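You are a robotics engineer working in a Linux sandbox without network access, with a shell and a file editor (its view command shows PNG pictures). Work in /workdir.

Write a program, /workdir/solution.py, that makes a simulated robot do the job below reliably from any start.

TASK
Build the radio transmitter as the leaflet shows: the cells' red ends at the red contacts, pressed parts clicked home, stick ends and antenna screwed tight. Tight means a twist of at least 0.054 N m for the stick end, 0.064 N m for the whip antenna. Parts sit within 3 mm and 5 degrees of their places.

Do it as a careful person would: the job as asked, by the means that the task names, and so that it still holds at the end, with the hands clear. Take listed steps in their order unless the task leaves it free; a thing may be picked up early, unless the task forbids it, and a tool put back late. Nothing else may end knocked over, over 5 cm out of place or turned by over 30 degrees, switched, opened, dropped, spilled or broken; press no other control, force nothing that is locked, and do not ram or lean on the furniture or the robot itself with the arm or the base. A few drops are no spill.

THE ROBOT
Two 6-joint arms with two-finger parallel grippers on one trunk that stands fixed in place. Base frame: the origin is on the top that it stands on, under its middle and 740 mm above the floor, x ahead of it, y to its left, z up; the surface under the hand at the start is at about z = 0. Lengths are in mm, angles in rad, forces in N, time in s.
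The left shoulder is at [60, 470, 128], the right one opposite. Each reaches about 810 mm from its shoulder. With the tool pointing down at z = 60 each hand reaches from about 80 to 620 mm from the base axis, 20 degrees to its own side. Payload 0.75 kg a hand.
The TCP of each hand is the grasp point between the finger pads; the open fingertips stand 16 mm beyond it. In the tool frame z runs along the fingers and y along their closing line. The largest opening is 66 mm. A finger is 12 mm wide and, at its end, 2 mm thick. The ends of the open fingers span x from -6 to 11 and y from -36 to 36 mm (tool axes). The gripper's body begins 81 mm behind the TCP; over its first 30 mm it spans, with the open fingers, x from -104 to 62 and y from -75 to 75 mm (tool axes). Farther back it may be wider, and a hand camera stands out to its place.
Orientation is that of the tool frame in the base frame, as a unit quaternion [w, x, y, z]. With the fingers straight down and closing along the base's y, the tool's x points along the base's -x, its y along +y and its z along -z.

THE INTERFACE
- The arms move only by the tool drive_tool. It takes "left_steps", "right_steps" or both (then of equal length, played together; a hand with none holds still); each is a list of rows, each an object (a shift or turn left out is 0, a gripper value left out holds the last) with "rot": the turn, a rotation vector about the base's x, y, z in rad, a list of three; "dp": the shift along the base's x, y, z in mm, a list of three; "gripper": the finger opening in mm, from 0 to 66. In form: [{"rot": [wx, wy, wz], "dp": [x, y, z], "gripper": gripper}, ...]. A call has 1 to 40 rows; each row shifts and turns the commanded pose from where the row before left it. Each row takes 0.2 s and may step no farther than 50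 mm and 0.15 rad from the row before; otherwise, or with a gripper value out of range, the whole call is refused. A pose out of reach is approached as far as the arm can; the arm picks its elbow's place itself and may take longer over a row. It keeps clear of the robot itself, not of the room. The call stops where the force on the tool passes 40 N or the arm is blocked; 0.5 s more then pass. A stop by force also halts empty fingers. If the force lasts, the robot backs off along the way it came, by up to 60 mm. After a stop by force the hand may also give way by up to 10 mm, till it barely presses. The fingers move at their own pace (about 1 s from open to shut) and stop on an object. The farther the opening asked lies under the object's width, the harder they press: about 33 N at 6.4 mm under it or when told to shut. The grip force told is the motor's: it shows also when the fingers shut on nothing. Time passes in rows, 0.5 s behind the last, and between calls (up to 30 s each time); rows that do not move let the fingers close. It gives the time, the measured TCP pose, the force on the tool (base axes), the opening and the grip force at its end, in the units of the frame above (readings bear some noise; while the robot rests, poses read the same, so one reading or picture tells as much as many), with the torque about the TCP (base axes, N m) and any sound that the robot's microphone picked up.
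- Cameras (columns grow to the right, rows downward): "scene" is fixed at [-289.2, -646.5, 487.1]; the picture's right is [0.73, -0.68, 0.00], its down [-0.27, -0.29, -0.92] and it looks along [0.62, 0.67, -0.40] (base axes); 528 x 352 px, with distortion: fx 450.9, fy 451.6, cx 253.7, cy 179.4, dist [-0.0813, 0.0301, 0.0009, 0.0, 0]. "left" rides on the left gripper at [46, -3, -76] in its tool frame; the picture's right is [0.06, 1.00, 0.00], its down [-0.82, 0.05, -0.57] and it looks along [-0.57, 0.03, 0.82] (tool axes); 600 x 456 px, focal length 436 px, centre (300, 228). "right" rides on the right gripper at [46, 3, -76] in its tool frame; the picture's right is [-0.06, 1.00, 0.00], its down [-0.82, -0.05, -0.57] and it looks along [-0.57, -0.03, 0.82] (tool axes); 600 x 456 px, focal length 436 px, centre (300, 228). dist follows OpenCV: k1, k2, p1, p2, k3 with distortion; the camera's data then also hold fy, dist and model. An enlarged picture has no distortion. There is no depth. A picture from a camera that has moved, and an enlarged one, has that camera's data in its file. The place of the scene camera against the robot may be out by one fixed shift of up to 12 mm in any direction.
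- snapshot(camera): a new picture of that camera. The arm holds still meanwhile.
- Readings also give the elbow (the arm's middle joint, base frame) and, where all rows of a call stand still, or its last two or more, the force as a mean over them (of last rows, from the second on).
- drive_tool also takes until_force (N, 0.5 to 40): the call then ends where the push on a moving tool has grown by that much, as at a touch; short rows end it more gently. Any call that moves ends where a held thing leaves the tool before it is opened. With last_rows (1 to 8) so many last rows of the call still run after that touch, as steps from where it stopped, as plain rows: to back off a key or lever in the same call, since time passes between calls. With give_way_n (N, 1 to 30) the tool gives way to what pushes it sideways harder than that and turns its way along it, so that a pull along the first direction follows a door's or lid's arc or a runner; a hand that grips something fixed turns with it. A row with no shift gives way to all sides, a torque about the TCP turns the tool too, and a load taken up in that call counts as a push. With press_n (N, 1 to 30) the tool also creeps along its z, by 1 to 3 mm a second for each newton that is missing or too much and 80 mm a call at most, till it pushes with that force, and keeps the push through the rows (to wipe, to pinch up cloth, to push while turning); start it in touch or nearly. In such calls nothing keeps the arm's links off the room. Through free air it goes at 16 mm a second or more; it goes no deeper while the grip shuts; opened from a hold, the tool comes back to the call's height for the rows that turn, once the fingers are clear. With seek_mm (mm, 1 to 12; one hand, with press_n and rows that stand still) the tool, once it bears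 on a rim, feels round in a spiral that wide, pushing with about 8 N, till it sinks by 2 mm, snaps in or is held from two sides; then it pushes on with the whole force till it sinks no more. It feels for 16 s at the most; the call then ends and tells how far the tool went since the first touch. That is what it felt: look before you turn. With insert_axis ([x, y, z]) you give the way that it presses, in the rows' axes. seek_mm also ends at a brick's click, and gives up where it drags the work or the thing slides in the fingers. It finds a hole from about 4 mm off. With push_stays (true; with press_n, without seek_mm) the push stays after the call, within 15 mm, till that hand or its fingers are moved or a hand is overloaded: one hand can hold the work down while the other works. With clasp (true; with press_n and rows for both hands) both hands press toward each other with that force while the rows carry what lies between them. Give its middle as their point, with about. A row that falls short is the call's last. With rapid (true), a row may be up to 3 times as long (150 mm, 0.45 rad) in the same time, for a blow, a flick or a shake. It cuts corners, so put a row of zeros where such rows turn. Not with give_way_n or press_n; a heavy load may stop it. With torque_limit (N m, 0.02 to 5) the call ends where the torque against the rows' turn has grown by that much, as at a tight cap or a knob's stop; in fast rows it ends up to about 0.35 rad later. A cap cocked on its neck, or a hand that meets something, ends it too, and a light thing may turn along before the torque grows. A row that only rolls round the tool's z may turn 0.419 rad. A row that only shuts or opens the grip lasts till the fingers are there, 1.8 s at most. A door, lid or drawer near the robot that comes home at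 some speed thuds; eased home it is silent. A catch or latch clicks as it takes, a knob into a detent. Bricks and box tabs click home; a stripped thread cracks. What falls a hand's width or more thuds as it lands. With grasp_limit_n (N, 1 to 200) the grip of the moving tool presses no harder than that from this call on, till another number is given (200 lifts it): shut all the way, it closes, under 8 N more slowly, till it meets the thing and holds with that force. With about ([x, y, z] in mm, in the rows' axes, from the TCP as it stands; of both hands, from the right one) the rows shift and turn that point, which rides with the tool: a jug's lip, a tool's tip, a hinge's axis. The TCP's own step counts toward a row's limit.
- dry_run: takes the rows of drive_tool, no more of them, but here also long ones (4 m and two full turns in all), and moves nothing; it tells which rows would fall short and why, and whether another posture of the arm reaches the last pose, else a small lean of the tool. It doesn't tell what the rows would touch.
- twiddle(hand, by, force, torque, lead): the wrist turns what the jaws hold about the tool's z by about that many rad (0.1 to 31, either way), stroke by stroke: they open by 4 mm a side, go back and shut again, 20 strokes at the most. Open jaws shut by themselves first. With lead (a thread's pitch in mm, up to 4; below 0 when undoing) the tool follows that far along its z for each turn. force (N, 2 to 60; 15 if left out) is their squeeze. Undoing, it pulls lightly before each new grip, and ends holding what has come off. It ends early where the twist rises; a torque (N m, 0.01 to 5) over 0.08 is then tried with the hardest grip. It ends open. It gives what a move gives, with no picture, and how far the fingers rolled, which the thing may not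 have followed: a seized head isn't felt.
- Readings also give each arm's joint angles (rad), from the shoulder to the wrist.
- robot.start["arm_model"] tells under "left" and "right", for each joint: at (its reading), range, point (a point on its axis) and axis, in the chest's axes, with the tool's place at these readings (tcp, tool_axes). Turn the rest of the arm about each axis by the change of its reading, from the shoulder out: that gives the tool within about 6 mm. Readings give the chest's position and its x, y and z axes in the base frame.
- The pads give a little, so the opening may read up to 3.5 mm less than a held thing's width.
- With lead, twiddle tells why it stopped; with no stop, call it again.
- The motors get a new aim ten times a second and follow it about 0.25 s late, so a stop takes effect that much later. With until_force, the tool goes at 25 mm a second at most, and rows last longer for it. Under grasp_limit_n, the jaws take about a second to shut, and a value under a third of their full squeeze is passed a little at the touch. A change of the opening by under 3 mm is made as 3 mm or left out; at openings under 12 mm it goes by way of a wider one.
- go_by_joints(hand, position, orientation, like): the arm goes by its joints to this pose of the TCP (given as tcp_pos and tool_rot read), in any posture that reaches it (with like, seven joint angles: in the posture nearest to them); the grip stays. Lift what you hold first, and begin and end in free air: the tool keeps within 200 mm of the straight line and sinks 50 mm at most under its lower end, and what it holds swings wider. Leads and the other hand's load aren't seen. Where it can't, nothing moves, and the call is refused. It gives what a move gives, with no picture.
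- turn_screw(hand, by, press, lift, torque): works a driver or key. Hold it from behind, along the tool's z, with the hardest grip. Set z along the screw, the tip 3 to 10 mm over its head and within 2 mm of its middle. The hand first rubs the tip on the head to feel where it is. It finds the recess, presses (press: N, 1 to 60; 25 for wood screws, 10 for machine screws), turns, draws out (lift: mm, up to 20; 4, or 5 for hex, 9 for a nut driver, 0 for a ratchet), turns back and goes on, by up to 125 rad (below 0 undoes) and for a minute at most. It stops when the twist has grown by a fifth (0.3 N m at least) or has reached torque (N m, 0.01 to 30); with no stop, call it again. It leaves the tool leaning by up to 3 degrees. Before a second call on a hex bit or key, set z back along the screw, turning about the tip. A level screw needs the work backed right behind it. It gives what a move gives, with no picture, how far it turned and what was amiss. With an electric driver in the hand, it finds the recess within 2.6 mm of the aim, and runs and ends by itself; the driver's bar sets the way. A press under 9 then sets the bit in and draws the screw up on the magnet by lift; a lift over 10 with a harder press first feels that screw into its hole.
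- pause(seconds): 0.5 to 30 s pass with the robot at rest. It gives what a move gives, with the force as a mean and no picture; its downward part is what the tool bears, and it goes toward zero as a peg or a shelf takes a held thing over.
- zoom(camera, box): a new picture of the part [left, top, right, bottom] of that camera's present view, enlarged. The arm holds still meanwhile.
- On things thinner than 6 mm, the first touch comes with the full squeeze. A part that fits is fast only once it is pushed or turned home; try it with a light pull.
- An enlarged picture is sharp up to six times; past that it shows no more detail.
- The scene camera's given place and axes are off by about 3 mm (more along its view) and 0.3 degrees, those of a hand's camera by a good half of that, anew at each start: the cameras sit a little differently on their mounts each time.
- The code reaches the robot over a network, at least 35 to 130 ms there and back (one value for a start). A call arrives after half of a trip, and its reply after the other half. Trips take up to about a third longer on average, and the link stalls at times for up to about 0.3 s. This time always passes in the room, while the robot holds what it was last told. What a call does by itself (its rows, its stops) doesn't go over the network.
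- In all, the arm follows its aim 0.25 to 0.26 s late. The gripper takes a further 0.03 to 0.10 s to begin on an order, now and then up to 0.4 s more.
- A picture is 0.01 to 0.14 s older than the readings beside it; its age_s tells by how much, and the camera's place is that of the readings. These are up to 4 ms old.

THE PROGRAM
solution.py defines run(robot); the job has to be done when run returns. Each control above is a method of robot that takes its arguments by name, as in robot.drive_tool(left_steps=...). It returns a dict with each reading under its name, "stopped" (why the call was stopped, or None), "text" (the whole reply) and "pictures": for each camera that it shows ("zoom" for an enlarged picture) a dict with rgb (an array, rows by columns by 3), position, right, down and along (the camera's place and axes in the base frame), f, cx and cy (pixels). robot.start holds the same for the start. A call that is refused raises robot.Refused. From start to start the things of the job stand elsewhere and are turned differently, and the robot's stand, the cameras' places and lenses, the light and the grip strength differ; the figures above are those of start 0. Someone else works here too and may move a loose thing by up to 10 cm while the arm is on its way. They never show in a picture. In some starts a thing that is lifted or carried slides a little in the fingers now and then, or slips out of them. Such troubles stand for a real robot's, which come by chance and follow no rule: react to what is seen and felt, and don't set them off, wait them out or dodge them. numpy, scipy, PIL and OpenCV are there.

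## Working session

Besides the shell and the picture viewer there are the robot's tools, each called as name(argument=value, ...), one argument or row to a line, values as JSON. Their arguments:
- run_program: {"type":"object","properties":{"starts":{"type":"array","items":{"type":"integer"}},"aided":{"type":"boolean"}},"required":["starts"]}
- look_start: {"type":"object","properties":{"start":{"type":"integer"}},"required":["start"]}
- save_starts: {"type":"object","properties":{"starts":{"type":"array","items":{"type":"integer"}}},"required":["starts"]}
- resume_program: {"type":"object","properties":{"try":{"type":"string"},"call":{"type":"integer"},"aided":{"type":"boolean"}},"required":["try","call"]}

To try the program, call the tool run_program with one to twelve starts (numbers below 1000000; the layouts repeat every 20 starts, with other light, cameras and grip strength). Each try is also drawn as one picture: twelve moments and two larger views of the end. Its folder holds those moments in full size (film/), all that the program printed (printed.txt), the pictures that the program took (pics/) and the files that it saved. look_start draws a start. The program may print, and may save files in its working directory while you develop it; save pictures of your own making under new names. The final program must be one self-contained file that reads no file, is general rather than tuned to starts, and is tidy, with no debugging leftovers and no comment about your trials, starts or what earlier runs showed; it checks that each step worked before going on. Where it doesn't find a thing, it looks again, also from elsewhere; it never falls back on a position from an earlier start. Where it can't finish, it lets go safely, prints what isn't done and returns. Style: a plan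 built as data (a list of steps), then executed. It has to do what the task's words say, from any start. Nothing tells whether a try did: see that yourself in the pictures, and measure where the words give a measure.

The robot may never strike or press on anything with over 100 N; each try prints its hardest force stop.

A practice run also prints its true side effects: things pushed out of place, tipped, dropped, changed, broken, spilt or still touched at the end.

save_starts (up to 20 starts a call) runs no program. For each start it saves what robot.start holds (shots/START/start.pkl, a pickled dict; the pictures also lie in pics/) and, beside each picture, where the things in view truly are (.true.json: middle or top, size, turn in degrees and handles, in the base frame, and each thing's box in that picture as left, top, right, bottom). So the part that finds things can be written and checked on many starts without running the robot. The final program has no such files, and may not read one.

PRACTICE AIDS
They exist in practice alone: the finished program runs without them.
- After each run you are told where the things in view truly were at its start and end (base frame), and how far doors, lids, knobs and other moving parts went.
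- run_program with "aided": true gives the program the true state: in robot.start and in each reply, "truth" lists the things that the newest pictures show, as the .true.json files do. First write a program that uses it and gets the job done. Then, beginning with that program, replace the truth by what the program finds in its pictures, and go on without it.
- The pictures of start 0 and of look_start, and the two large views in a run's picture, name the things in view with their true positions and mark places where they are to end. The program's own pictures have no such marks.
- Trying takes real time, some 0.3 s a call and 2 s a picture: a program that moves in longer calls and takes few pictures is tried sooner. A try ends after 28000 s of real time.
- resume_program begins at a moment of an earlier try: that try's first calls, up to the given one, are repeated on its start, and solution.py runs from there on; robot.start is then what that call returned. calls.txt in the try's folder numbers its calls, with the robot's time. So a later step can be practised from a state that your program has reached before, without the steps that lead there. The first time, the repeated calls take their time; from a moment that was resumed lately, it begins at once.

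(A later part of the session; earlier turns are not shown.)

View /workdir/pics/a.png

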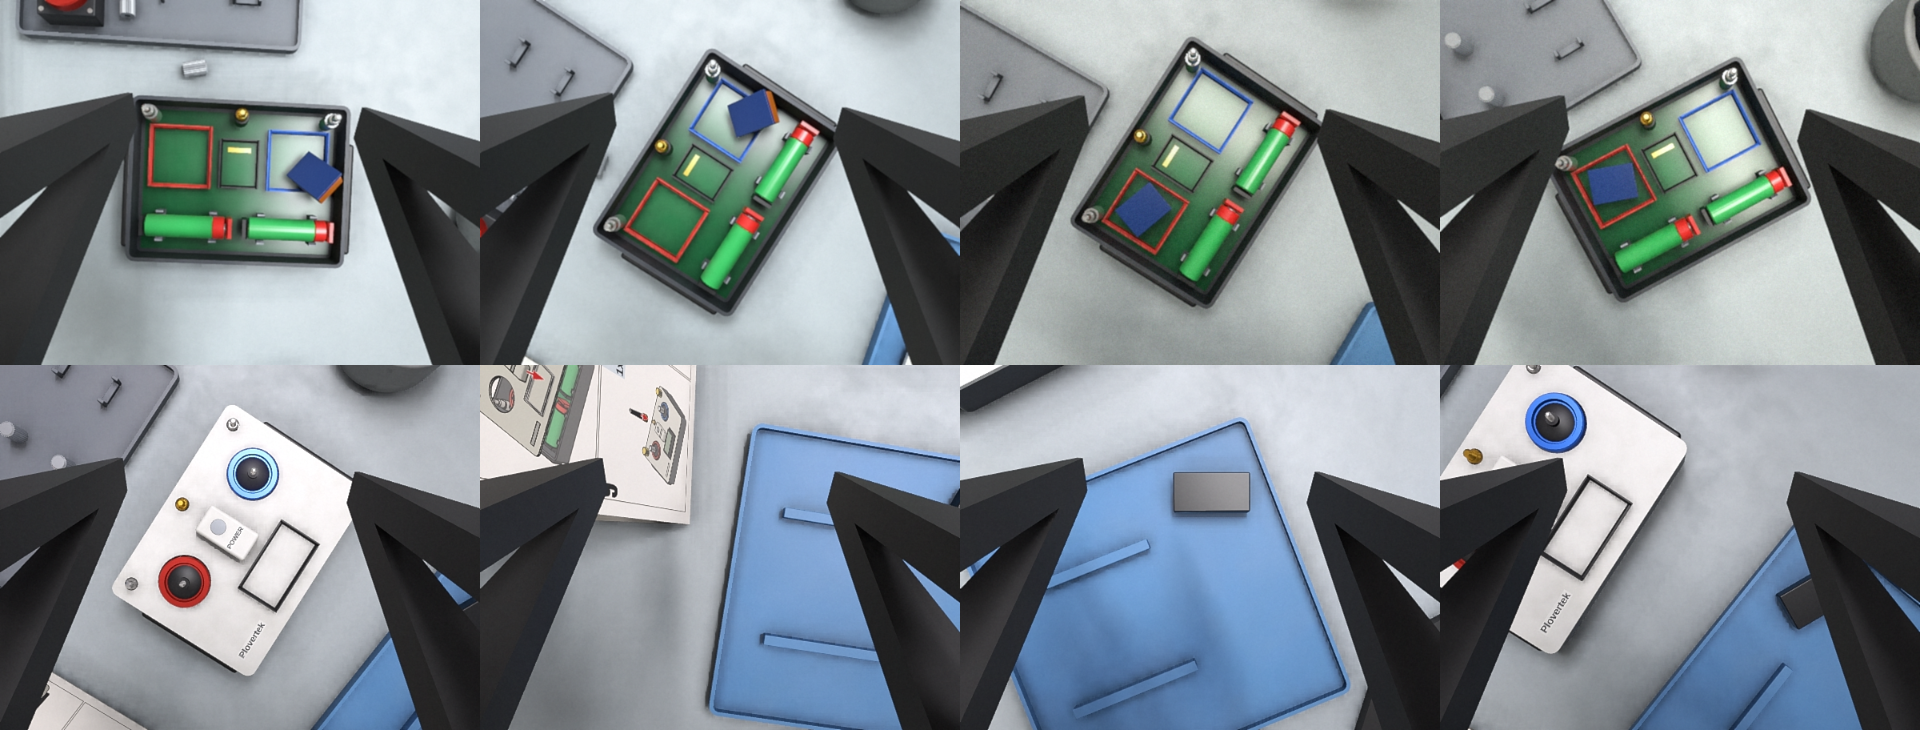

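```bash
cd /workdir/dev; ls; wc -l *.py | tail -60; python3 final.py /tmp/final.py; wc -l /tmp/final.py
```

```text
L.sh
S.sh
T.sh
arm.py
b.sh
ba0.py
base.py
bd.sh
bench.py
cams0.pkl
case_par.pkl
case_par2.pkl
dbg.py
devtools.py
dq_006_start0_left.pkl
dq_006_start0_right.pkl
dq_006_start1_left.pkl
dq_006_start1_right.pkl
dq_006_start8_left.pkl
dq_006_start8_right.pkl
drops.py
dry2.pkl
dry2.py
e1.py
e10.py
e11.py
e2.py
e3.py
e4.py
e5.py
e6.py
e7.py
e8.py
e9.py
ed.py
final.py
find.py
fit.py
flip_test.py
geom.py
job.py
k1.pkl
k1.py
k2.py
k3.py
k4.py
k5.py
k6.py
k7.py
kin.py
kin0.py
ly0.pkl
ly1.pkl
m_case.py
m_case2.py
m_finger.py
m_finger2.py
m_parts.py
mk.sh
old
old2
old3
old4
parts.py
plot.py
resume.py
shapes.py
sheet.py
t2.py
t3.py
t4.py
t5.py
t_case.py
t_cr.py
t_hole.py
t_ly.py
t_ly2.py
t_ly3.py
t_mod.py
t_parts.py
t_scr.py
t_stick.py
t_stick2.py
t_stick3.py
t_stick4.py
t_stick5.py
ut.py
work.py
    21 drops.py
    17 dry2.py
    33 e1.py
    15 e10.py
    15 e11.py
    80 e2.py
    15 e3.py
    17 e4.py
    33 e5.py
    15 e6.py
    28 e7.py
    15 e8.py
    35 e9.py
     4 ed.py
    29 final.py
   209 find.py
   178 fit.py
    16 flip_test.py
   180 geom.py
   324 job.py
    21 k1.py
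    35 k2.py
    29 k3.py
    34 k4.py
    11 k5.py
    22 k6.py
     8 k7.py
    52 kin.py
    19 kin0.py
    37 m_case.py
    11 m_case2.py
    19 m_finger.py
    14 m_finger2.py
    56 m_parts.py
   150 parts.py
     7 plot.py
     2 resume.py
    73 shapes.py
     7 sheet.py
     6 t2.py
    24 t3.py
     5 t4.py
    11 t5.py
    19 t_case.py
    10 t_cr.py
    29 t_hole.py
    25 t_ly.py
     9 t_ly2.py
    19 t_ly3.py
    26 t_mod.py
    13 t_parts.py
    26 t_scr.py
    19 t_stick.py
    17 t_stick2.py
    18 t_stick3.py
    16 t_stick4.py
    18 t_stick5.py
    12 ut.py
   531 work.py
  3341 total
unused local spots score
unused local push_home height
undefined set()
line 1951 122                 found = view.fit(kind.solids, self.case @ way, doubt, spread((2, 2, 1), 2), 5, [(self.solids, self.case)])
2051 lines
2051 /tmp/final.py
```

```bash
cd /workdir/dev; cat job.py
```

```text
from work import *

# ---------------------------------------------------------------- building

ROLL_RANGE = 2.7  # the wrist screws from minus this to plus this
FREE_RUN, THREAD = 15.8, 19.5  # the threads are three turns long: they end between so many rad and so many


class Builder(Worker):
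    """The plan's actions. Each checks its work and raises Trouble if that is amiss."""

    def __init__(self, robot):
        super().__init__(robot)
        self.placed = None  # the part that is in its seat but not yet finished and checked

    def hand(self, side):
        return self.use(self.arms[side == "right"])

    def learn(self, side):
        arm, before = self.hand(side), self.case
        self.study_case(arm, [(1.5, 0.5), (-1.5, 0.5), (0, 0.1), (2.4, 0.1), (-2.4, 0.1)])
        if self.other(arm).sightings:
            self.align(arm, before)
        self.survey(arm)

    def free_seats(self):
        """What is still to be mounted, in its order: (arm, kind, seat)."""
        steps = [step.details for step in PLAN if "seat" in step.details][sum(map(len, self.mounted.values())):]
        return [(self.arms[step["kind"].side == "right"], step["kind"], step["seat"]) for step in steps]

    def settle_case(self, margin):
        """Has the case where the arms reach all of its free seats with that margin, or as nearly as there is room."""
        seats = self.free_seats()
        for _ in range(3):
            now = *self.case[:2, 3], heading(self.case[:3, 0])
            note("case ease", self.ease(now, seats).min(), self.case[:3, 3], heading(self.case[:3, 0]) * 57.3) if margin or self.ease(now, seats).min() < 8 else 0  # dev
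            if self.ease(now, seats).min() > margin:
                return
            goal = self.best_place(seats)
            if self.reach(goal, seats) < self.reach(now, seats) + 5:
                return
            self.move_case(goal)

    def fetch(self, arm, kind, seat):
        """Gets a part into the hand so that it can go to its seat."""
        if arm.held:
            return
        self.settle_case(0)
        kinds = [kind, LYING[kind]] if kind in LYING else [kind]
        part = self.locate(self.use(arm), kinds)
        if self.hemmed_in(part):
            self.move_case(self.best_place(self.free_seats(), part.place[:3, 3]))
            part = self.locate(self.use(arm), kinds)
        for attempt in range(6):
            if part.kind is not kind:
                part = (self.stand_up if part.kind.axle else self.lay_down)(arm, part, kind)
                continue
            score, grasp, width, turned_seat = self.choose(arm, part, seat)
            alone, easy, easy_width = self.grasps(arm, part)[0]
            if score > (alone - 0.25 if attempt < 2 else min(alone - 0.25, -0.6)):
                part.seat = turned_seat
                return self.pick(arm, part, grasp, width)
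            serving = sorted(((self.fitting(arm, kind, seat, *way)[0], way[0]) for way in kind.grasps()),
                             key=lambda s: -s[0])[:6]
            place = self.bare_spot(arm, part, easy, easy_width, kind.rest,
                                   lambda at: max(score + arm.comfort(at @ grasp) for score, grasp in serving))
            part = self.restage(arm, part, easy, easy_width, place, kinds)
        raise Trouble("the %s can't be taken the right way" % kind.name)

    def insert(self, arm, force):
        """Brings the held part to its seat and pushes it in."""
        part = arm.held
        entered = max(3.5, part.kind.entry * 0.55)
        for _ in range(2):
            arm.heard = []
            height = arm.press(self.present(arm, part.seat)[2, 3], entered, force)
            note("pressed", height, arm.heard)  # dev
            if height < entered or arm.clicked():
                return
            arm.shift((part.kind.entry + 20) * Z, pace=5)
        self.missed.append((inv(self.case) @ arm.tool)[:3, 0])
        raise Trouble("the %s doesn't enter its seat" % part.kind.name)

    def click_in(self, kind, seat, force):
        """The part is pushed in the grip with no more than that force, lest it slide there; then by the fingertips."""
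        arm = self.hand(kind.side)
        if not self.placed:
            self.fetch(arm, kind, seat)
            self.insert(arm, force)
            self.release(arm, 6, 35)
        for _ in range(3):
            if not arm.clicked():
                self.push_home(arm, kind, self.placed.seat)
        if not arm.clicked():
            self.give_up_part(arm, "doesn't click home")
        self.finish(arm, 4, 7)

    def push_home(self, arm, kind, seat):
        """Pushes on the placed part with the fingertips: on its middle, or on its high end if it lies aslant."""
        ways = [raised(seat, z) @ pose(turn=rot(tilt * Y)) for z, tilt in ((2, 0), (5, 0), (4, 0.1), (4, -0.1))]
        at = self.sits(arm, ways, 4, 8)
        if at is None:
            self.give_up_part(arm, "is not in its seat")
        point = max(PUSH_POINTS[kind], key=lambda p: apply(at, p)[2] - 0.03 * abs(p[0]))
        pushes = [pinch(apply(at, point), (seat @ turn)[:3, :3] @ grip_turn(azimuth, lean))
                  for turn, azimuth, lean in product(kind.turns(), ALONG, kind.leans)]
        push = max(pushes, key=lambda p: arm.comfort(self.case @ p, 30) + 3 * (-p[2, 2] - 1))
        arm.travel(raised(self.case @ push, 28), opening=40)
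        self.sight(arm, [(kind.solids, self.case @ at)])
        goal = self.case @ push
        arm.descend(goal, (18, 10, 5, 2), 5)
        height = arm.press(goal[2, 3] - apply(at, point)[2] + apply(seat, point)[2], 20, 36)
        note("pushed", point, offset(seat, at) * DEG, height, arm.heard)  # dev
        arm.shift(15 * Z, pace=8)
        arm.let_go(50, 15)

    def lay_in(self, kind, seat):
        arm = self.hand(kind.side)
        if not self.placed:
            self.fetch(arm, kind, seat)
            self.insert(arm, 12)
            self.release(arm, 6, 35)
        self.finish(arm)

    def screw_on(self, kind, seat, torque):
        arm = self.hand(kind.side)
        if not self.placed:
            self.fetch(arm, kind, seat)
            self.insert(arm, 7)
            arm.floor = max(arm.floor, seat[2, 3] + kind.height + 18)
            self.release(arm, 9, 24)
        part = self.placed
        if not part.tight and self.sits(arm, [raised(part.seat, 1.5)], 5, 9) is None:
            self.give_up_part(arm, "doesn't stand on its thread")
        while not part.tight:
            if part.turned > 55:
                raise Trouble("the %s doesn't get tight" % kind.name)
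            self.regrip(arm, part)
            self.stroke(arm, part, torque)
        self.finish(arm)

    def release(self, arm, wider, lift):
        self.placed = arm.held
        arm.let_go(self.placed.width + wider, lift)

    def regrip(self, arm, part):
        """Winds the wrist back, sees where the case has crept to, and grips the part on its thread.

        The squeeze is set so that the fingers slip well before the thread could strip.
        """

        def grasp():
            point, turn = apply(self.case @ part.seat, 5 * Z), grip_turn(0)
            roll = backward(arm.side, pinch(point, turn))[5] - arm.bias[5]
            return pinch(point, turn @ rot(Z * (-ROLL_RANGE - roll)))

        go = arm.move if norm(offset(arm.tool, grasp())[:2]) < 20 else arm.travel
        go(raised(grasp(), 24), opening=part.width + 24)
        self.sight(arm, [(part.solids, self.case @ part.seat)])
        if not arm.descend(grasp(), (14, 7, 3, 0), part.width + 10):
            raise Trouble("the fingers met something beside the %s" % part.kind.name)
        arm.grip(0, 25 if part.turned < 26 else 33)
        note("regrip", arm.width, offset(grasp(), arm.tool) * DEG)  # dev
        if abs(arm.width - part.width) > 3:
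            missing = arm.width < 6
            arm.let_go(part.width + 10)
            if missing:
                self.give_up_part(arm, "has left its thread")
            raise Trouble("the fingers missed the %s" % part.kind.name)
        part.in_hand, arm.held = inv(arm.tool) @ self.case @ part.seat, part

    def stroke(self, arm, part, torque):
        """Turns the gripped part through the wrist's range, or till it is tight, and lets go.

        It is tight when a torque over the one wanted has stopped the wrist twice, or when the fingers, which hold
        more than that, slip round it at the thread's end and so work their way down.
        """
        lead, top = arm.lean(4), 0.0
        while arm.read[5] < ROLL_RANGE - 0.3 and not part.tight:
            roll, ending = arm.read[5], part.turned > FREE_RUN
            stopped = arm.twist(min(0.9 if ending else 1.8, ROLL_RANGE - roll), lead, ending * (torque + 0.02))
            part.turned += arm.read[5] - roll
            part.stops += stopped
            top = max(top, arm.tool[2, 3])
            part.tight = part.stops > 1 or (part.turned > THREAD and top - arm.tool[2, 3] > 2.8)
            note("   twist", part.turned, arm.reply[arm.side + "_torque"][2], arm.tool[:3, 3], arm.force, arm.width, "STOP" * stopped)  # dev
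            if stopped and not part.tight:
                lead = arm.lean(4)
        if not part.tight:
            arm.lean(-4)
        arm.let_go(part.width + 9, 35 if part.tight else 24)

    def give_up_part(self, arm, why):
        """Takes the placed part to be loose again, so that it is looked for on the case."""
        name, self.placed = self.placed.kind.name, None
        arm.lost[name] = self.case[:3, 3]
        raise Trouble("the %s %s" % (name, why))

    def sits(self, arm, ways, shift, tilt):
        """The placed part's pose on the case, if it is within so many mm and degrees of one of these poses; else None.

        It is looked at from where the hand is, then from above.
        """
        kind = self.placed.kind
        for afresh in False, True:
            if afresh:
                middle = apply(self.case @ ways[0], kind.corners.mean(0))
                goal = arm.gaze(middle, 200, leans=(0.45, 0.3, 0.6), spare=(0, 50))
                arm.travel(arm.tool if goal is None else goal, opening=66)
            self.sight(arm, [(kind.solids, self.case @ ways[0])])
            view, fits = View(arm, kind.box(self.case @ ways[0], 10)), []
            for way, doubt in product(ways, (1, 2.5)):
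                found = view.fit(kind.solids, self.case @ way, doubt, spread((2, 2, 1), 2), 5, [(self.solids, self.case)])
                fits.append((found, offset(way, inv(self.case) @ found.place)))
            found, miss = max(fits, key=lambda f: f[0].share - 0.06 * norm(f[1][:3]))
            note("set", found.share, found.count, miss * DEG)  # dev
            save_overlay(view, kind.solids, found, "set")  # dev
            near = norm(miss[:3]) < shift and norm(miss[3:5]) < math.radians(tilt)
            if near and found.share > (0.3 if afresh else 0.45):
                return inv(self.case) @ found.place
        return None

    def finish(self, arm, shift=3, tilt=5):
        """Checks the placed part and counts it as a piece of the case from now on."""
        kind, seat = self.placed.kind, self.placed.seat
        if self.sits(arm, [seat], shift, tilt) is None:
            self.give_up_part(arm, "doesn't sit right")
        self.mounted.setdefault(kind, []).append(seat)
        self.solids = self.solids[len(CASE_FLOOR) * (kind is PLATE):] + [solid.moved(seat) for solid in kind.solids]
        self.points = np.vstack([self.points, apply(seat, kind.points)])
        self.placed = None
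        self.forget()

    def rise(self, arm):
        """Gets the hand up out of the work; a part that is in its seat stays there."""
        if arm.held and arm.held is self.placed:
            arm.let_go(arm.held.width + 9)
        arm.move(raised(arm.tool, max(0.0, arm.floor + arm.lowest(arm.tool) - arm.tool[2, 3])), pace=15)

    def regroup(self, thorough):
        """After a trouble: gets the hand clear and takes stock. A held part is kept unless it is to be thorough."""
        arm = self.busy
        arm.stale = True
        self.rise(arm)
        if arm.held and arm.held.seat is None:
            self.put_aside(arm)
        if arm.held:
            self.use(self.other(arm))
        else:
            self.find_case(arm)
        for arm in self.arms:
            if arm.held and thorough:
                self.put_aside(self.use(arm))
                self.find_case(arm)
        if self.left.views and self.right.views:
            self.settle_case(0)

    def withdraw(self):
        """Sets down what the hands still hold, and takes them away from the work."""
        self.rise(self.busy)
        for arm in self.busy, self.other(self.busy):
            if arm.held:
                self.put_aside(arm)
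            self.park(arm)


# ---------------------------------------------------------------- the plan


class Step:
    def __init__(self, name, action, **details):
        self.name, self.action, self.details = name, action, details


PLAN = [
    Step("look round with the left hand", Builder.learn, side="left"),
    Step("look round with the right hand", Builder.learn, side="right"),
    Step("set the case within reach", Builder.settle_case, margin=10),
    Step("first cell", Builder.click_in, kind=CELL, seat=flat(-42, -38, 10.3), force=12),
    Step("second cell", Builder.click_in, kind=CELL, seat=flat(42, -38, 10.3), force=12),
    Step("radio module", Builder.click_in, kind=MODULE, seat=flat(0, 16, 6.5), force=15),
    Step("red gimbal", Builder.lay_in, kind=RED, seat=flat(-50, 20, 6.5)),
    Step("blue gimbal", Builder.lay_in, kind=BLUE, seat=flat(50, 20, 6.5)),
    Step("face plate", Builder.click_in, kind=PLATE, seat=flat(0, 0, 30), force=34),
    Step("screen", Builder.click_in, kind=SCREEN, seat=flat(0, -36, 33.1), force=7),
    Step("first trim knob", Builder.click_in, kind=KNOB, seat=flat(-74, 54, 35), force=20),
    Step("second trim knob", Builder.click_in, kind=KNOB, seat=flat(74, 54, 35), force=20),
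    Step("first stick end", Builder.screw_on, kind=STICK, seat=flat(-50, 20, 42.1), torque=0.054),
    Step("second stick end", Builder.screw_on, kind=STICK, seat=flat(50, 20, 42.1), torque=0.054),
    Step("whip antenna", Builder.screw_on, kind=ANTENNA, seat=flat(0, 54, 35.1), torque=0.064),
]
CLEAR_HANDS = Step("clear the hands", Builder.withdraw)
TRIES = 6


def carry_out(builder, step, refusal):
    """Does one step, again after a trouble. False if it can't be done."""
    for attempt in range(TRIES):
        try:
            if attempt and step is not CLEAR_HANDS:
                builder.regroup(thorough=attempt > 1)
            step.action(builder, **step.details)
            return True
        except (Trouble, refusal, ValueError, cv2.error) as trouble:
            print("%s: %s" % (step.name, trouble))
            note("TROUBLE", step.name, trouble, "" if isinstance(trouble, Trouble) else traceback.format_exc())  # dev
    return False


def run(robot):
    robot = Counted(robot); LOG.append(open("log.txt", "w")); t0, c0 = time.time(), time.process_time()  # dev
    if RESUME: robot.start = dict(robot.start, pictures=pickle.load(open("/workdir/shots/0/start.pkl", "rb"))["pictures"])  # dev
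    builder, todo = Builder(robot), list(PLAN)
    if RESUME: builder, more = load_state(robot, RESUME); todo = PLAN[more["n"]:]  # dev
    if HACK: exec(HACK)  # dev
    def mark(): note("=====", todo[0].name if todo else "clear", "real", round(time.time() - t0), "cpu", round(time.process_time() - c0), "sim", robot.t, "MB", resource.getrusage(0).ru_maxrss // 1000); dump_state(builder, len(PLAN) - len(todo), n=len(PLAN) - len(todo))  # dev
    mark()  # dev
    while todo and carry_out(builder, todo[0], robot.Refused):
        todo.pop(0)
        mark()  # dev
    if not carry_out(builder, CLEAR_HANDS, robot.Refused):
        todo.append(CLEAR_HANDS)
    print("not done: " + ", ".join(step.name for step in todo) if todo else "the transmitter is built")
    note("===== end real", round(time.time() - t0), "cpu", round(time.process_time() - c0), "sim", robot.t)  # dev
```

```bash
cd /workdir/dev; cat work.py
```

```text
from bench import *

# ---------------------------------------------------------------- handling parts


def room(tool, width, points, slack=2.0):
    """How far each finger can open beyond a width before it meets one of the points, or passes within slack of it."""
    x, y, z = apply(inv(tool), points).T
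    back = 16 - z
    if np.any((back > 88) & (x > -112) & (x < 70) & (np.abs(y) < 83)):
        return np.full(2, -10.0)
    near = (back > -1.5) & (np.abs(x - 3) < 5 + slack + 0.25 * back)
    gap = np.abs(y) - width / 2 - 1.9 - 0.28 * np.maximum(back, 0)
    return np.array([gap[near & (side * y > width / 2 - 1)].min(initial=16.0) for side in (1, -1)])


def within(points, centre, radius):
    return points[np.linalg.norm(points[:, :2] - centre[:2], axis=1) < radius]


class Worker(Bench):
    def __init__(self, robot):
        super().__init__(robot)
        self.mounted, self.tall = {}, {}  # the seats that each kind has taken; points on the tall parts that wait
        self.forget()

    def forget(self):
        """Clears what has been learnt the hard way about the part at work."""
        self.vain = np.zeros((0, 3))  # where it was looked for in vain
        self.bumps = []  # where the fingers met something beside it
        self.missed = []  # how the hand stood when it missed its seat

    def survey(self, arm):
        super().survey(arm)
        for kind in (RED, BLUE, ANTENNA):
            if kind.side == arm.side and kind not in self.mounted:
                for _, at in kind.spots(arm.views, 1):
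                    self.tall[kind] = apply(raised(at, 3), kind.points[::4])

    def obstacles(self, but=None):
        """Points on the case and on the tall parts that wait in the tray."""
        return np.vstack([apply(self.case, self.points[self.points[:, 2] > 25][::3])]
                         + [points for kind, points in self.tall.items() if not but or kind.name != but.name])

    def clutter(self, view, part):
        """Points on whatever the picture shows close round a part, taken to be as high as a tray's rim.

        The part's own shadow is left out: it lies near it, gets lighter outward and doesn't run on in a straight line.
        """
        eye, grid = view.eye[:3, 3], ground_grid(part.place[:3, 3], part.kind.radius + 22, 0.7, 15.0)
        creases, clear = view.colours(grid, view.picture.creases())
        own = np.zeros(grid.shape[:2], np.uint8)
        for solid in part.solids:
            rays = apply(part.place, solid.points) - eye
            corners = (eye + rays * (15 - eye[2]) / rays[:, 2:] - grid[0, 0])[:, :2] / 0.7
            cv2.fillConvexPoly(own, cv2.convexHull(np.int32(corners.round())), 1)
        apart = 0.7 * cv2.distanceTransform(1 - own, cv2.DIST_L2, 5)
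        light = np.log(view.colours(grid)[0].mean(-1) + 12)
        darkens = sum(a * b for a, b in zip(np.gradient(light), np.gradient(apart))) < -0.02
        marked = clear & (creases > 0.5) & (apart > 2.2)
        sure = np.uint8(marked & (darkens | (apart > 8.5)))
        lines = cv2.HoughLinesP(np.uint8(marked), 1, math.pi / 180, 30, minLineLength=45, maxLineGap=12)
        for x0, y0, x1, y1 in [] if lines is None else lines.reshape(-1, 4):
            if max(apart[y0, x0], apart[y1, x1]) > 13:
                cv2.line(sure, (x0, y0), (x1, y1), 1)
        points = grid[marked & (0.7 * cv2.distanceTransform(1 - sure, cv2.DIST_L2, 5) < 3)]
        if LOG: im = np.uint8(view.colours(grid)[0]); im[marked] //= 2; im[marked & (0.7 * cv2.distanceTransform(1 - sure, cv2.DIST_L2, 5) < 3)] = 255, 0, 255; cv2.imwrite("c%03d.png" % len(VIEWS), im[::-1, :, ::-1])  # dev
        return np.vstack([points + Z, points - 4 * Z])

    def inspect(self, arm, kinds, guess, level=0.0, at_case=False):
        """Takes a close look from above at a place where a part may be, lying in one of these ways on that level."""
        centre = apply(guess, kinds[0].corners.mean(0))
        goal = arm.gaze(centre, 175 + kinds[0].radius * 0.6, leans=(0.6, 0.45, 0.75, 0.9), spare=(0, 50, 100))
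        if goal is None:
            return None
        arm.travel(goal, opening=66)
        view = View(arm, kinds[0].box(guess, 18))
        if not at_case:
            view.blinds.append((CASE_BOX, inv(view.eye) @ self.case))
        starts = [(kind, at) for kind in kinds for _, at in kind.spots([view], 2, level)] + [(kinds[0], guess)]
        fits = []

        def best():
            return max(fits, key=lambda f: f[0], default=(0, None, None))

        def try_fit(kind, at, handicap, tilt):
            found = kind.fit(view, at, 3 + tilt / 5, spread((6, 6, 3 + tilt / 3), (tilt, tilt, 10)))
            if found.place[2, 3] > level - 9:
                fits.append(((found.share - handicap) * min(found.count / 40, 1), kind, found))

        for stage, (handicap, tilt, shifts) in enumerate([
                (0, 0.5, [flat(0, 0)]), (0.06, 5, [flat(0, 0)]),
                (0, 0.5, [flat(0, 0, 0, yaw) for yaw in (-0.6, -0.3, 0.3, 0.6) if kinds[0].period]),
                (0.12, 15, [flat(0, 0, height) for height in (0, 9, -9, 18)[:4 if at_case else 2]])]):
            if stage > 1 and best()[0] > 0.7:
                break
            for (kind, at), shift in product(starts, shifts):
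                try_fit(kind, at @ shift, handicap, tilt)
        for _ in range(2):
            score, kind, found = best()
            if 0.25 < score < 0.6 and kind.radius > 15:
                for at in kind.jogs(found.place):
                    try_fit(kind, at, 0.08, 12)
        note("inspect", kinds[0].name, kinds[0].axle, guess[:3, 3], np.array([f[0] for f in fits])[:12], *[x for s, k, f in [max(fits, key=lambda f: f[0])] for x in (s, f.count, f.place[:3, 3], rotvec(f.place[:3, :3]) * 57.3)] if fits else [])  # dev
        fits and save_overlay(view, max(fits, key=lambda f: f[0])[1].solids, max(fits, key=lambda f: f[0])[2], "inspect")  # dev
        bests = [max((f for f in fits if f[1] is kind), key=lambda f: f[0], default=(0, kind, None)) for kind in kinds]
        for score, kind, found in sorted(bests, key=lambda f: (f[1] is STICK, -f[0])):
            if score < 0.3 or not view.painted(kind.solids, found.place):
                continue
            part = Part(kind, found.place, found.hold)
            if kind in UPTURNED and holed(view, raised(found.place, kind.height), BORES[kind.name]):
                part = Part(UPTURNED[kind], found.place, found.hold)
            elif score < kind.proof - 0.1 * at_case:
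                continue
            beside = apply(self.case, self.points) if at_case else self.clutter(view, part)
            part.around = np.vstack([beside, within(self.obstacles(kind), centre, 220), *self.bumps])
            if kind is not STICK or self.side_look(arm, part):
                return part
        return None

    def refit(self, view, part):
        """Fits a part, which has been seen from above, in a view from the side. On the case it may stand aslant."""
        found = part.kind.fit(view, part.place, 2.5, loosen(part.hold, 0.7, 0.3))
        if found.share < 0.7:
            other = part.kind.fit(view, part.place, 5, loosen(part.hold, 2, 0.3))
            found = other if other.share > found.share + 0.1 else found
        if found.share < 0.5 and self.on_case(part.place[:3, 3]):
            top = part.kind.height * Z
            for tilt in X, Y, -X, -Y:
                aslant = part.place @ pose(top, rot(0.2 * tilt)) @ pose(-top)
                found = max(found, part.kind.fit(view, aslant, 3, spread((1.5, 1.5, 3), 10)), key=lambda f: f.share)
        return found

    def side_look(self, arm, part):
        """Whether what looks like an upright stick end from above is one from the side, too."""
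        goal = arm.gaze(apply(part.place, 10 * Z), 215, leans=(0, 0.15), spare=(0, 40))
        if goal is None or len(within(self.lookalikes(STICK), part.place[:3, 3], 10)):
            return False
        arm.travel(goal)
        view = View(arm, part.kind.box(part.place, 10))
        found = self.refit(view, part)
        part.place, part.hold = found.place, found.hold
        note("side", found.share, fluted(view, found.place), found.place[:3, 3], rotvec(found.place[:3, :3]) * 57.3)  # dev
        save_overlay(view, part.solids, found, "side")  # dev
        return found.share > 0.35 and found.share + fluted(view, found.place) > 0.85

    def candidates(self, views, kinds, level, taken, count):
        """Where the views show a part that lies in one of these ways: (its way, its place), the likeliest first.

        Places count for less where it has been looked for in vain, and where the leaflet's drawings are.
        """
        found = []
        for kind in kinds:
            free = []
            for score, at in kind.spots(views, 30, level):
                doubts = len(within(self.vain, at[:3, 3], 12)) + (at[0, 3] > 440 and abs(at[1, 3]) < 330)
                if not len(within(taken, at[:3, 3], 8)):
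                    free.append((score * 0.65 ** doubts / kind.likeness, kind, at))
            free.sort(key=lambda c: -c[0])
            found += [c for c in free[:count] if c[0] > 0.7 * free[0][0]]
        note("candidates", level, [(round(s, 2), k.axle, at[:2, 3].round()) for s, k, at in found])  # dev
        return [(kind, at) for _, kind, at in sorted(found, key=lambda c: -c[0])]

    def lookalikes(self, kind):
        """Places on the case where what looks like such a part is to be left alone: its mounted twin, the button."""
        places = [seat[:3, 3] for seat in self.mounted.get(kind, [])] + [BUTTON] * (PLATE in self.mounted)
        return apply(self.case, np.reshape(places, (-1, 3)))

    def places_to_look(self, arm, kinds):
        """Places where a part may be: (its way of lying, its place, the level under it, whether that is at the case).

        It looks about anew when they run out.
        """
        for attempt in range(3):
            if attempt or kinds[0].name in arm.lost and self.on_case(arm.lost[kinds[0].name], 50):
                level, view = 33.0 if PLATE in self.mounted else 12.0, self.find_case(arm)[0]
                for kind, at in self.candidates([view], kinds, level, self.lookalikes(kinds[0]), 3):
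                    if self.on_case(at[:3, 3], 25):
                        yield kind, at, level * self.on_case(at[:3, 3]), True
            if attempt or arm.stale:
                self.survey(arm)
            for kind, at in self.candidates(arm.views, kinds, 0.0, arm.gone, 2 + attempt):
                yield kind, at, 0.0, False

    def locate(self, arm, kinds):
        """Finds a part that lies in one of these ways."""
        for kind, at, level, at_case in self.places_to_look(arm, kinds):
            part = self.inspect(arm, [kind] + [other for other in kinds if other is not kind], at, level, at_case)
            if part and not len(within(self.lookalikes(kinds[0]), part.place[:3, 3], 10)):
                return part
            self.vain = np.vstack([self.vain, at[:3, 3]])
        raise Trouble("the %s is not to be seen" % kinds[0].name)

    def grasps(self, arm, part):
        """The ways to take a part where it lies: (score, grasp, width), the best first."""
        options = []
        for grasp, width in part.kind.grasps():
            take = part.place @ grasp
            gap = min(room(take, width, part.around).min(), 70 - width)
            score = arm.comfort(take, 35) + 0.02 * min(gap, 8) + 0.1 * min(gap - 3, 0) \
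                - 0.2 * abs(grasp[2, 0]) - 0.004 * norm(apply(grasp, (3 - part.kind.beyond, 0, 16))[:2])
            options.append((score, grasp, width))
        return sorted(options, key=lambda o: -o[0])

    def fitting(self, arm, kind, seat, grasp, width):
        """How well a grasp serves at the seat, and the turn of the seat with which it serves best."""
        points, options = within(self.points, seat[:3, 3], 130), []
        probes = [(15, y, 40) for y in (-70, -50, -30, 30, 50, 70)]
        for turn in kind.turns():
            at = seat @ turn @ grasp
            put, gap = self.case @ at, room(at, width, points).min()
            in_sight = (np.abs(apply(at, probes)[:, :2]) < (92, 70)).all(1).mean()
            misses = sum(at[:3, 0] @ way > 0.8 for way in self.missed)
            score = arm.comfort(put, kind.entry + 30) - 0.32 + 0.12 * in_sight - 0.15 * (at[:3, 0] @ kind.facing < 0) \
                + 0.015 * min(gap, 5) - (gap < 2) - 0.1 * misses
            options.append((score, seat @ turn))
        return max(options, key=lambda o: o[0])

    def choose(self, arm, part, seat):
        """The best grasp for taking a part straight to its seat: (score, grasp, width, the seat's turn that suits)."""
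        options = []
        for ease, grasp, width in self.grasps(arm, part)[:120 // len(part.kind.turns()) + 30]:
            score, turned_seat = self.fitting(arm, part.kind, seat, grasp, width)
            options.append((ease + score, grasp, width, turned_seat))
        best = max(options, key=lambda o: o[0])  # dev
        note("choose", best[0], best[2], best[1][:3, 3], best[1][:3, 0], best[3][:3, 0], "pick alone", self.grasps(arm, part)[0][0])  # dev
        return max(options, key=lambda o: o[0])

    def pick(self, arm, part, grasp, width):
        kind = part.kind
        gaps = np.clip(room(part.place @ grasp, width, part.around) / 2 + 0.4, 1.2, min(7, (66 - width) / 2))
        opening, aside = width + gaps.sum(), pose(Y * (gaps[0] - gaps[1]) / 2)
        arm.travel(raised(part.place @ grasp @ aside, 32), opening=max(opening, min(66, width + 14)))
        view = View(arm, kind.box(part.place, 6))
        found = self.refit(view, part)
        note("hover", gaps, found.share, found.count, offset(part.place, found.place) * DEG, found.place[:3, 3], rotvec(found.place[:3, :3]) * 57.3)  # dev
        save_overlay(view, part.solids, found, "hover")  # dev
        if found.share < 0.4:
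            raise Trouble("the %s has moved" % kind.name)
        part.place = found.place
        heights = (22, 13, 7, 3, 0) if gaps.min() < 4 else (15, 5, 0)
        down = arm.descend(part.place @ grasp @ aside, heights, opening if arm.width > opening + 1.5 else None)
        tips = apply(arm.tool, [(3, side * (opening / 2 + 1), 16) for side in (1, -1)])
        part.in_hand = inv(arm.tool) @ part.place
        part.in_hand[1, 3] -= apply(part.in_hand, grasp[:3, 3])[1]
        if down:
            arm.grip(0)
            note("gripped", arm.width, width, arm.force)  # dev
        if not down or not -4.5 < arm.width - width < max(0.8, 0.04 * width):
            self.bumps.append(np.vstack([tips + height * Z for height in (0, 4)]))
            arm.let_go(opening, 30)
            if kind.axle and abs(gaps[0] - gaps[1]) > 1 and abs(grasp[1, 1]) > 0.9:
                self.roll_away(arm, part, arm.tool[:3, 1] * np.sign(gaps[0] - gaps[1]))
            raise Trouble("the fingers don't get hold of the %s" % kind.name)
        arm.held, part.width, part.pinched = part, width, apply(grasp, (3, 0, 16))
< truncated lines 256-267 >
...except Trouble:
            part = arm.held
            arm.shift(-26 * Z, pace=3, until_force=8)
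            arm.let_go(part.width + 6)
            arm.lost[part.kind.name] = self.case[:3, 3]
            raise Trouble("the %s is stuck in the case" % part.kind.name) from None

    def roll_away(self, arm, part, way):
        """Rolls a lying part some millimetres that way under the shut fingertips, off what it lies against."""
        top = apply(part.place, 2 * part.kind.axle * Z)
        goal = max((pinch(top, grip_turn(heading(way) + turn)) for turn in ALONG), key=arm.comfort)
        arm.travel(raised(goal, 25), opening=0)
        arm.descend(goal, (15, 8, 3))
        arm.shift(-9 * Z, pace=1.5, until_force=3)
        arm.shift(13 * way, pace=3)
        arm.shift(30 * Z)
        self.bumps = []

    def set_down(self, arm, place, floor=None):
        """Carries the held part to a bare place, lowers it till it touches and lets go."""
        part = arm.held
        goal = place @ inv(part.in_hand)
        arm.travel(raised(goal, 22), floor)
        arm.descend(goal, (14, 9))
        arm.shift(-14 * Z, pace=1.5, until_force=4)
        note("set down", offset(goal, arm.tool) * DEG, arm.force, arm.reply["stopped"])  # dev
        part.place = arm.tool @ part.in_hand
        arm.let_go(part.width + 12)

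    def bare_spot(self, arm, part, grasp, width, rest, suits=lambda place: 0.0):
        """A place on the bare table near a part, where it can lie as `rest`, in the direction that suits best."""
        kind, space = part.kind, self.open_space()
        from_case = np.linalg.norm(np.maximum(np.abs(apply(inv(self.case), TABLE)[..., :2]) - (94, 66), 0), axis=-1)
        distance = np.linalg.norm(TABLE[..., :2] - part.place[:2, 3], axis=-1)
        reach = np.linalg.norm(TABLE[..., :2] - SHOULDER[arm.side][:2], axis=-1)
        space = np.minimum(space, from_case - 20)
        worth = np.minimum(space, kind.radius + 28) - 0.04 * distance - 0.06 * np.abs(reach - 330)
        worth[(TABLE[..., 0] < 130) | (TABLE[..., 0] > 400)] = -np.inf
        points, best = self.obstacles(kind), (-np.inf,)
        for k in np.argsort(-worth[::6, ::6], axis=None)[:16]:
            for yaw in ROUND:
                place = flat(*TABLE[::6, ::6].reshape(-1, 3)[k, :2], 0, yaw) @ rest
                score = 0.01 * worth[::6, ::6].flat[k] + arm.comfort(place @ grasp, 40) + suits(place) \
                    - (room(place @ grasp, width, points).min() < 8)
                best = max(best, (score, place), key=lambda b: b[0])
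        note("spot", best[0], best[1][:3, 3])  # dev
        return best[1]

    def put_aside(self, arm):
        """Sets what the hand holds down: a small part on the bare table, a big one where it came from."""
        part = arm.held
        place = part.place
        if part.kind.radius < 60:
            place = self.bare_spot(arm, part, inv(part.in_hand), part.width, part.kind.rest)
        self.set_down(arm, place)

    def restage(self, arm, part, grasp, width, place, kinds):
        """Moves a part to a place from where it can be taken better, and finds it there again."""
        self.pick(arm, part, grasp, width)
        self.set_down(arm, place)
        middle = part.place[:3, 3] + part.place[:3, 2] * part.kind.axle
        part = self.inspect(arm, kinds, flat(*middle[:2], 0, heading(part.place[:3, 0])))
        if part is None:
            raise Trouble("the %s is not where it was put" % kinds[0].name)
        return part

    def measure(self, arm):
        """Sees how the held part sits between the fingers."""
        part, arm.held = arm.held, None
        guess = arm.tool @ part.in_hand
        view = View(arm, part.kind.box(guess, 4))
        arm.held = part

        def fit(guess, doubt, hold):
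            return view.fit(part.solids, guess, doubt, in_axes(hold, arm.tool), 5)

        found = max((fit(guess, doubt, spread((2, 1, 1.2), (2, 3, 2))) for doubt in (1, 2.5)), key=lambda f: f.share)
        wanted = found.share + 0.12
        for drop, turn in product((0, 4, 9, 14), (0, -0.15, 0.15, -0.35, 0.35)):
            if found.share > 0.62 or drop > part.kind.height - 5:
                break
            slid = arm.tool @ pose((3, 0, 14 + drop), rot(Y * turn)) @ pose((-3, 0, -14)) @ part.in_hand
            other = fit(fit(slid, 4, spread((3, 1, 3), (2, 6, 2))).place, 2, spread((3, 1, 3), (2, 6, 2)))
            if other.share > wanted:
                found, wanted = other, other.share
        note("in hand", found.share, found.count, offset(part.in_hand, inv(arm.tool) @ found.place) * DEG, (inv(arm.tool) @ found.place)[:3, 3], arm.width)  # dev
        save_overlay(view, part.solids, found, "hand")  # dev
        if found.share < 0.45:
            part.seat = None
            raise Trouble("the %s can't be made out between the fingers" % part.kind.name)
        part.in_hand = inv(arm.tool) @ found.place

    def sight(self, arm, blinds=()):
        """Puts the case's place right by a picture from where the hand is."""
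        view, fits = View(arm), []
        for doubt in 2, 5, 10:
            hold = spread((doubt, doubt, 0.7), (0.25, 0.25, doubt / 3))
            fits.append(view.fit(self.solids, self.case, doubt, hold, 5, blinds))
            if fits[-1].share > 0.65:
                break
        found = max(fits, key=lambda f: f.share - 0.04 * min(norm(offset(self.case, f.place)[:3]), 4))
        note("sight", np.array([f.share for f in fits]), found.count, offset(self.case, found.place) * DEG)  # dev
        save_overlay(view, self.solids, found, "case")  # dev
        if found.share < 0.33 + 7 / max(found.count, 1):
            raise Trouble("the case is not where it was")
        self.case = found.place

    def aim(self, arm, seat):
        """The tool's pose that puts the held part on its seat."""
        part = arm.held
        place, now = self.case @ seat, arm.tool @ part.in_hand
        if not part.kind.period:
            place = pose(place[:3, 3], swing(now[:3, 2], place[:3, 2]) @ now[:3, :3])
        return place @ inv(part.in_hand)

    def present(self, arm, seat):
        """Carries the held part to its seat and lowers it till it just enters."""
        part, entry = arm.held, arm.held.kind.entry
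        for _ in range(3):
            arm.travel(raised(self.case @ seat @ inv(part.in_hand), entry + 28))
            self.measure(arm)
            self.sight(arm)
            goal = self.aim(arm, seat)
            gap = room(raised(inv(self.case) @ goal, 2.5), part.width, within(self.points, seat[:3, 3], 130), 0).min()
            if goal[2, 2] > -0.88 or gap < -1 or apply(part.in_hand, part.pinched)[2] > 22:
                part.seat = None
                raise Trouble("the %s has slid too far in the fingers" % part.kind.name)
            if norm(offset(arm.tool, goal)[3:]) > 0.03:
                arm.move(raised(goal, entry + 31))
            arm.descend(goal, entry + np.array([20, 12, 6]))
            self.measure(arm)
            self.sight(arm)
            goal = self.aim(arm, seat)
            miss = offset(arm.tool, goal)
            note("   aim", miss * DEG)  # dev
            if norm(miss[:2]) < 4 and norm(miss[3:]) < 0.045:
                break

        def heights():
            for height in 3.5, 2.6, 1.8, 1.2, 0.7:
                yield entry + height
                if height < 3 and norm(offset(arm.tool, goal)[:2]) < 0.5:
                    break
            yield from (entry - 0.5, entry - 2.5)

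        arm.descend(goal, heights())
        return goal

    def hole_end(self, arm, part):
        """Looks at a lying round part from both ends, for its height and to turn its frame's x toward the hole."""
        kind, rays, votes = part.kind, [(apply(part.place, part.kind.axle * Z), Z)], []
        for turn, way in zip(kind.turns(), (1, -1)):
            place = part.place @ turn
            goal = arm.gaze(place[:3, 3], 225, heading(place[:3, 0]) + np.array([0, -0.3, 0.3]), (0, 0.1), (0, 40))
            if goal is not None:
                arm.travel(goal)
                view = View(arm, kind.box(place, 10))
                found = kind.fit(view, place, 2, part.hold)
                save_overlay(view, part.solids, found, "end")  # dev
                hole = holed(view, place @ pose((kind.foot, 0, kind.axle), rot(Y * math.pi / 2)), BORES[kind.name])
                if hole or found.share > 0.4:
                    votes.append(way * (2 if hole else -1))
                if found.share > 0.4:
                    middle = apply(found.place, kind.axle * Z)
                    rays.append((middle, unit(view.eye[:3, 3] - middle)))
        if len(rays) < 2:
            raise Trouble("the %s has moved" % kind.name)
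        across = [np.eye(3) - np.outer(way, way) for _, way in rays]
        middle = np.linalg.solve(sum(across), sum(a @ point for a, (point, _) in zip(across, rays)))
        part.place[:3, 3] = *middle[:2], max(middle[2] - kind.axle, 0)
        note("ends", votes, part.place[:3, 3], heading(part.place[:3, 0]) * 57.3)  # dev
        part.place = part.place @ kind.turns()[sum(votes) < 0]

    def lay_down(self, arm, part, upright):
        """Tips a round part that stands on its head over onto its side."""
        point, width, _ = part.kind.grips[0]
        grasp = pinch(point, grip_turn(0, -0.55))
        part.place = max((part.place @ turn for turn in part.kind.turns()),
                         key=lambda at: arm.comfort(at @ grasp, 35)
                         + 0.1 * min(room(at @ grasp, width, part.around).min(), 4))
        place = self.bare_spot(arm, part, grasp, width, pose(Z * width / 2 * math.sin(1.15), rot(-Y * 1.15)))
        return self.restage(arm, part, grasp, width, place, [LYING[upright], upright])

    def stand_up(self, arm, part, upright):
        """Sets a lying part on its foot, or first where the hand has the room for that."""
        kind, width = part.kind, part.kind.grips[0][1]
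        if len(kind.turns()) > 1:
            self.hole_end(arm, part)
        grasp = pinch((0, 0, kind.axle - 1.8 - 1.5 * (upright is ANTENNA)), grip_turn(0, 0.58))
        gap, points = room(part.place @ grasp, width, part.around).min(), self.obstacles(upright)
        ease = arm.comfort(part.place @ grasp, 35)
        note("lean grasp", gap, ease)  # dev
        if gap < 4 or ease < 0.03:
            _, plain, plain_width = self.grasps(arm, part)[0]
            place = self.bare_spot(arm, part, plain, plain_width, np.eye(4),
                                   lambda at: arm.comfort(at @ grasp) - (room(at @ grasp, width, points).min() < 8))
            return self.restage(arm, part, plain, plain_width, place, [kind, upright])
        tip = math.pi / 2 if upright is ANTENNA else 1.4
        rest = pose(Z * (kind.foot * math.sin(tip) + kind.axle * math.cos(tip)), rot(Y * tip)) @ pose(-kind.axle * Z)
        place = self.bare_spot(arm, part, grasp, width, rest,
                               lambda at: arm.comfort(pose(at[:3, 3] + 30 * Z, grip_turn(math.pi))))
        return self.restage(arm, part, grasp, width, place, [upright, kind])

    def hemmed_in(self, part):
        """Whether a part lies so close beside the case that the fingers have no room."""
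        gap = max(room(part.place @ grasp, width, part.around).min() for grasp, width in part.kind.grasps())
        beside = self.on_case(apply(part.place, part.corners), 20).any() and not self.on_case(part.place[:3, 3])
        return beside and gap < 2.5

    def ease(self, places, seats):
        """For each seat and each place of the case (x, y, yaw), how far inside its arm's reach the seat lies, in mm."""
        x, y, yaw = np.transpose(places)
        margins = []
        for arm, kind, seat in seats:
            at = x + 1j * y + complex(*seat[:2, 3]) * np.exp(1j * yaw) - complex(*SHOULDER[arm.side][:2])
            swing_left = (LIMITS[1, 0] - np.abs(np.angle(at) - arm.bias[0])) * np.abs(at)
            roll = np.abs(wrap(heading(-kind.facing) + yaw - np.angle(at))) * kind.facing.any()
            roll_left = 150 * (LIMITS[1, 5] - abs(arm.bias[5]) - roll)
            margins.append(np.min([564 - np.abs(at), swing_left, roll_left, 350 - at.real], axis=0))
        return np.array(margins)

    def reach(self, places, seats):
        """What places are worth: the next seat counts most, then the worst one, but little beyond a fair margin."""
        ease = self.ease(places, seats)
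        worst = ease.min(0)
        return np.minimum(worst, 12 + 0.25 * np.minimum(worst, 30)) + 3 * np.minimum(ease[0] - 10, 0) \
            + 0.4 * np.minimum(ease, 60).mean(0)

    def best_place(self, seats, keep_off=None):
        """The case's place (x, y, yaw) with the seats within reach and room round it, most of all at keep_off."""
        for arm in self.arms:
            if arm.stale and not arm.held:
                self.survey(arm)
        places = np.array(list(product(range(180, 335, 5), range(-110, 110, 5), np.radians(range(0, 360, 10)))))
        open_space, space = self.open_space(), 30.0
        if keep_off is not None:
            open_space = np.minimum(open_space, np.linalg.norm(TABLE[..., :2] - keep_off[:2], axis=-1) - 36)
        origin, turn = places[:, 0] + 1j * places[:, 1] - complex(*TABLE[0, 0, :2]), np.exp(1j * places[:, 2])
        for x, y in product(np.linspace(-94, 94, 25), np.linspace(-66, 66, 19)):
            under = np.round((origin + complex(x, y) * turn) / 3)
            space = np.minimum(space, open_space[under.imag.astype(int), np.maximum(under.real.astype(int), 0)])
        best = (self.reach(places, seats) + 0.5 * space - 200 * (space < 4)).argmax()
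        note("case goal", places[best] * (1, 1, 57.3), self.ease(places[best], seats).min(), space[best])  # dev
        return places[best]

    def move_case(self, place):
        """Lifts the case to a place (x, y, yaw), and has the free hands study it there."""
        goal = flat(*place[:2], self.case[2, 3], place[2])
        kind = Kind("case", self.solids, None, 2 * math.pi, BOSS_GRIPS if PLATE in self.mounted else WALL_GRIPS, 0)
        options = [(min(arm.comfort(at @ grasp, 40) for at in (self.case, goal)) - 0.2 * abs(grasp[2, 0])
                    - 0.002 * abs(grasp[0, 3]) - 0.2 * bool(arm.held), arm, grasp, width)
                   for arm in self.arms for grasp, width in kind.grasps()]
        _, arm, grasp, width = max(options, key=lambda o: o[0])
        note("case grasp", _, arm.side, grasp[:3, 3], grasp[:3, 0])  # dev
        if self.use(arm).held:
            self.put_aside(arm)
        part = Part(kind, self.case, spread(1.5, 0.5))
        self.pick(arm, part, grasp, width)
        self.set_down(arm, goal, 32)
        self.case = part.place
        self.study_case(arm, [(1.1, 0.1), (-1.1, 0.1)])
        if not self.other(arm).held:
            before = self.case
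            self.study_case(self.other(arm), [(1.1, 0.1), (-1.1, 0.1)])
            self.align(self.other(arm), before)
```

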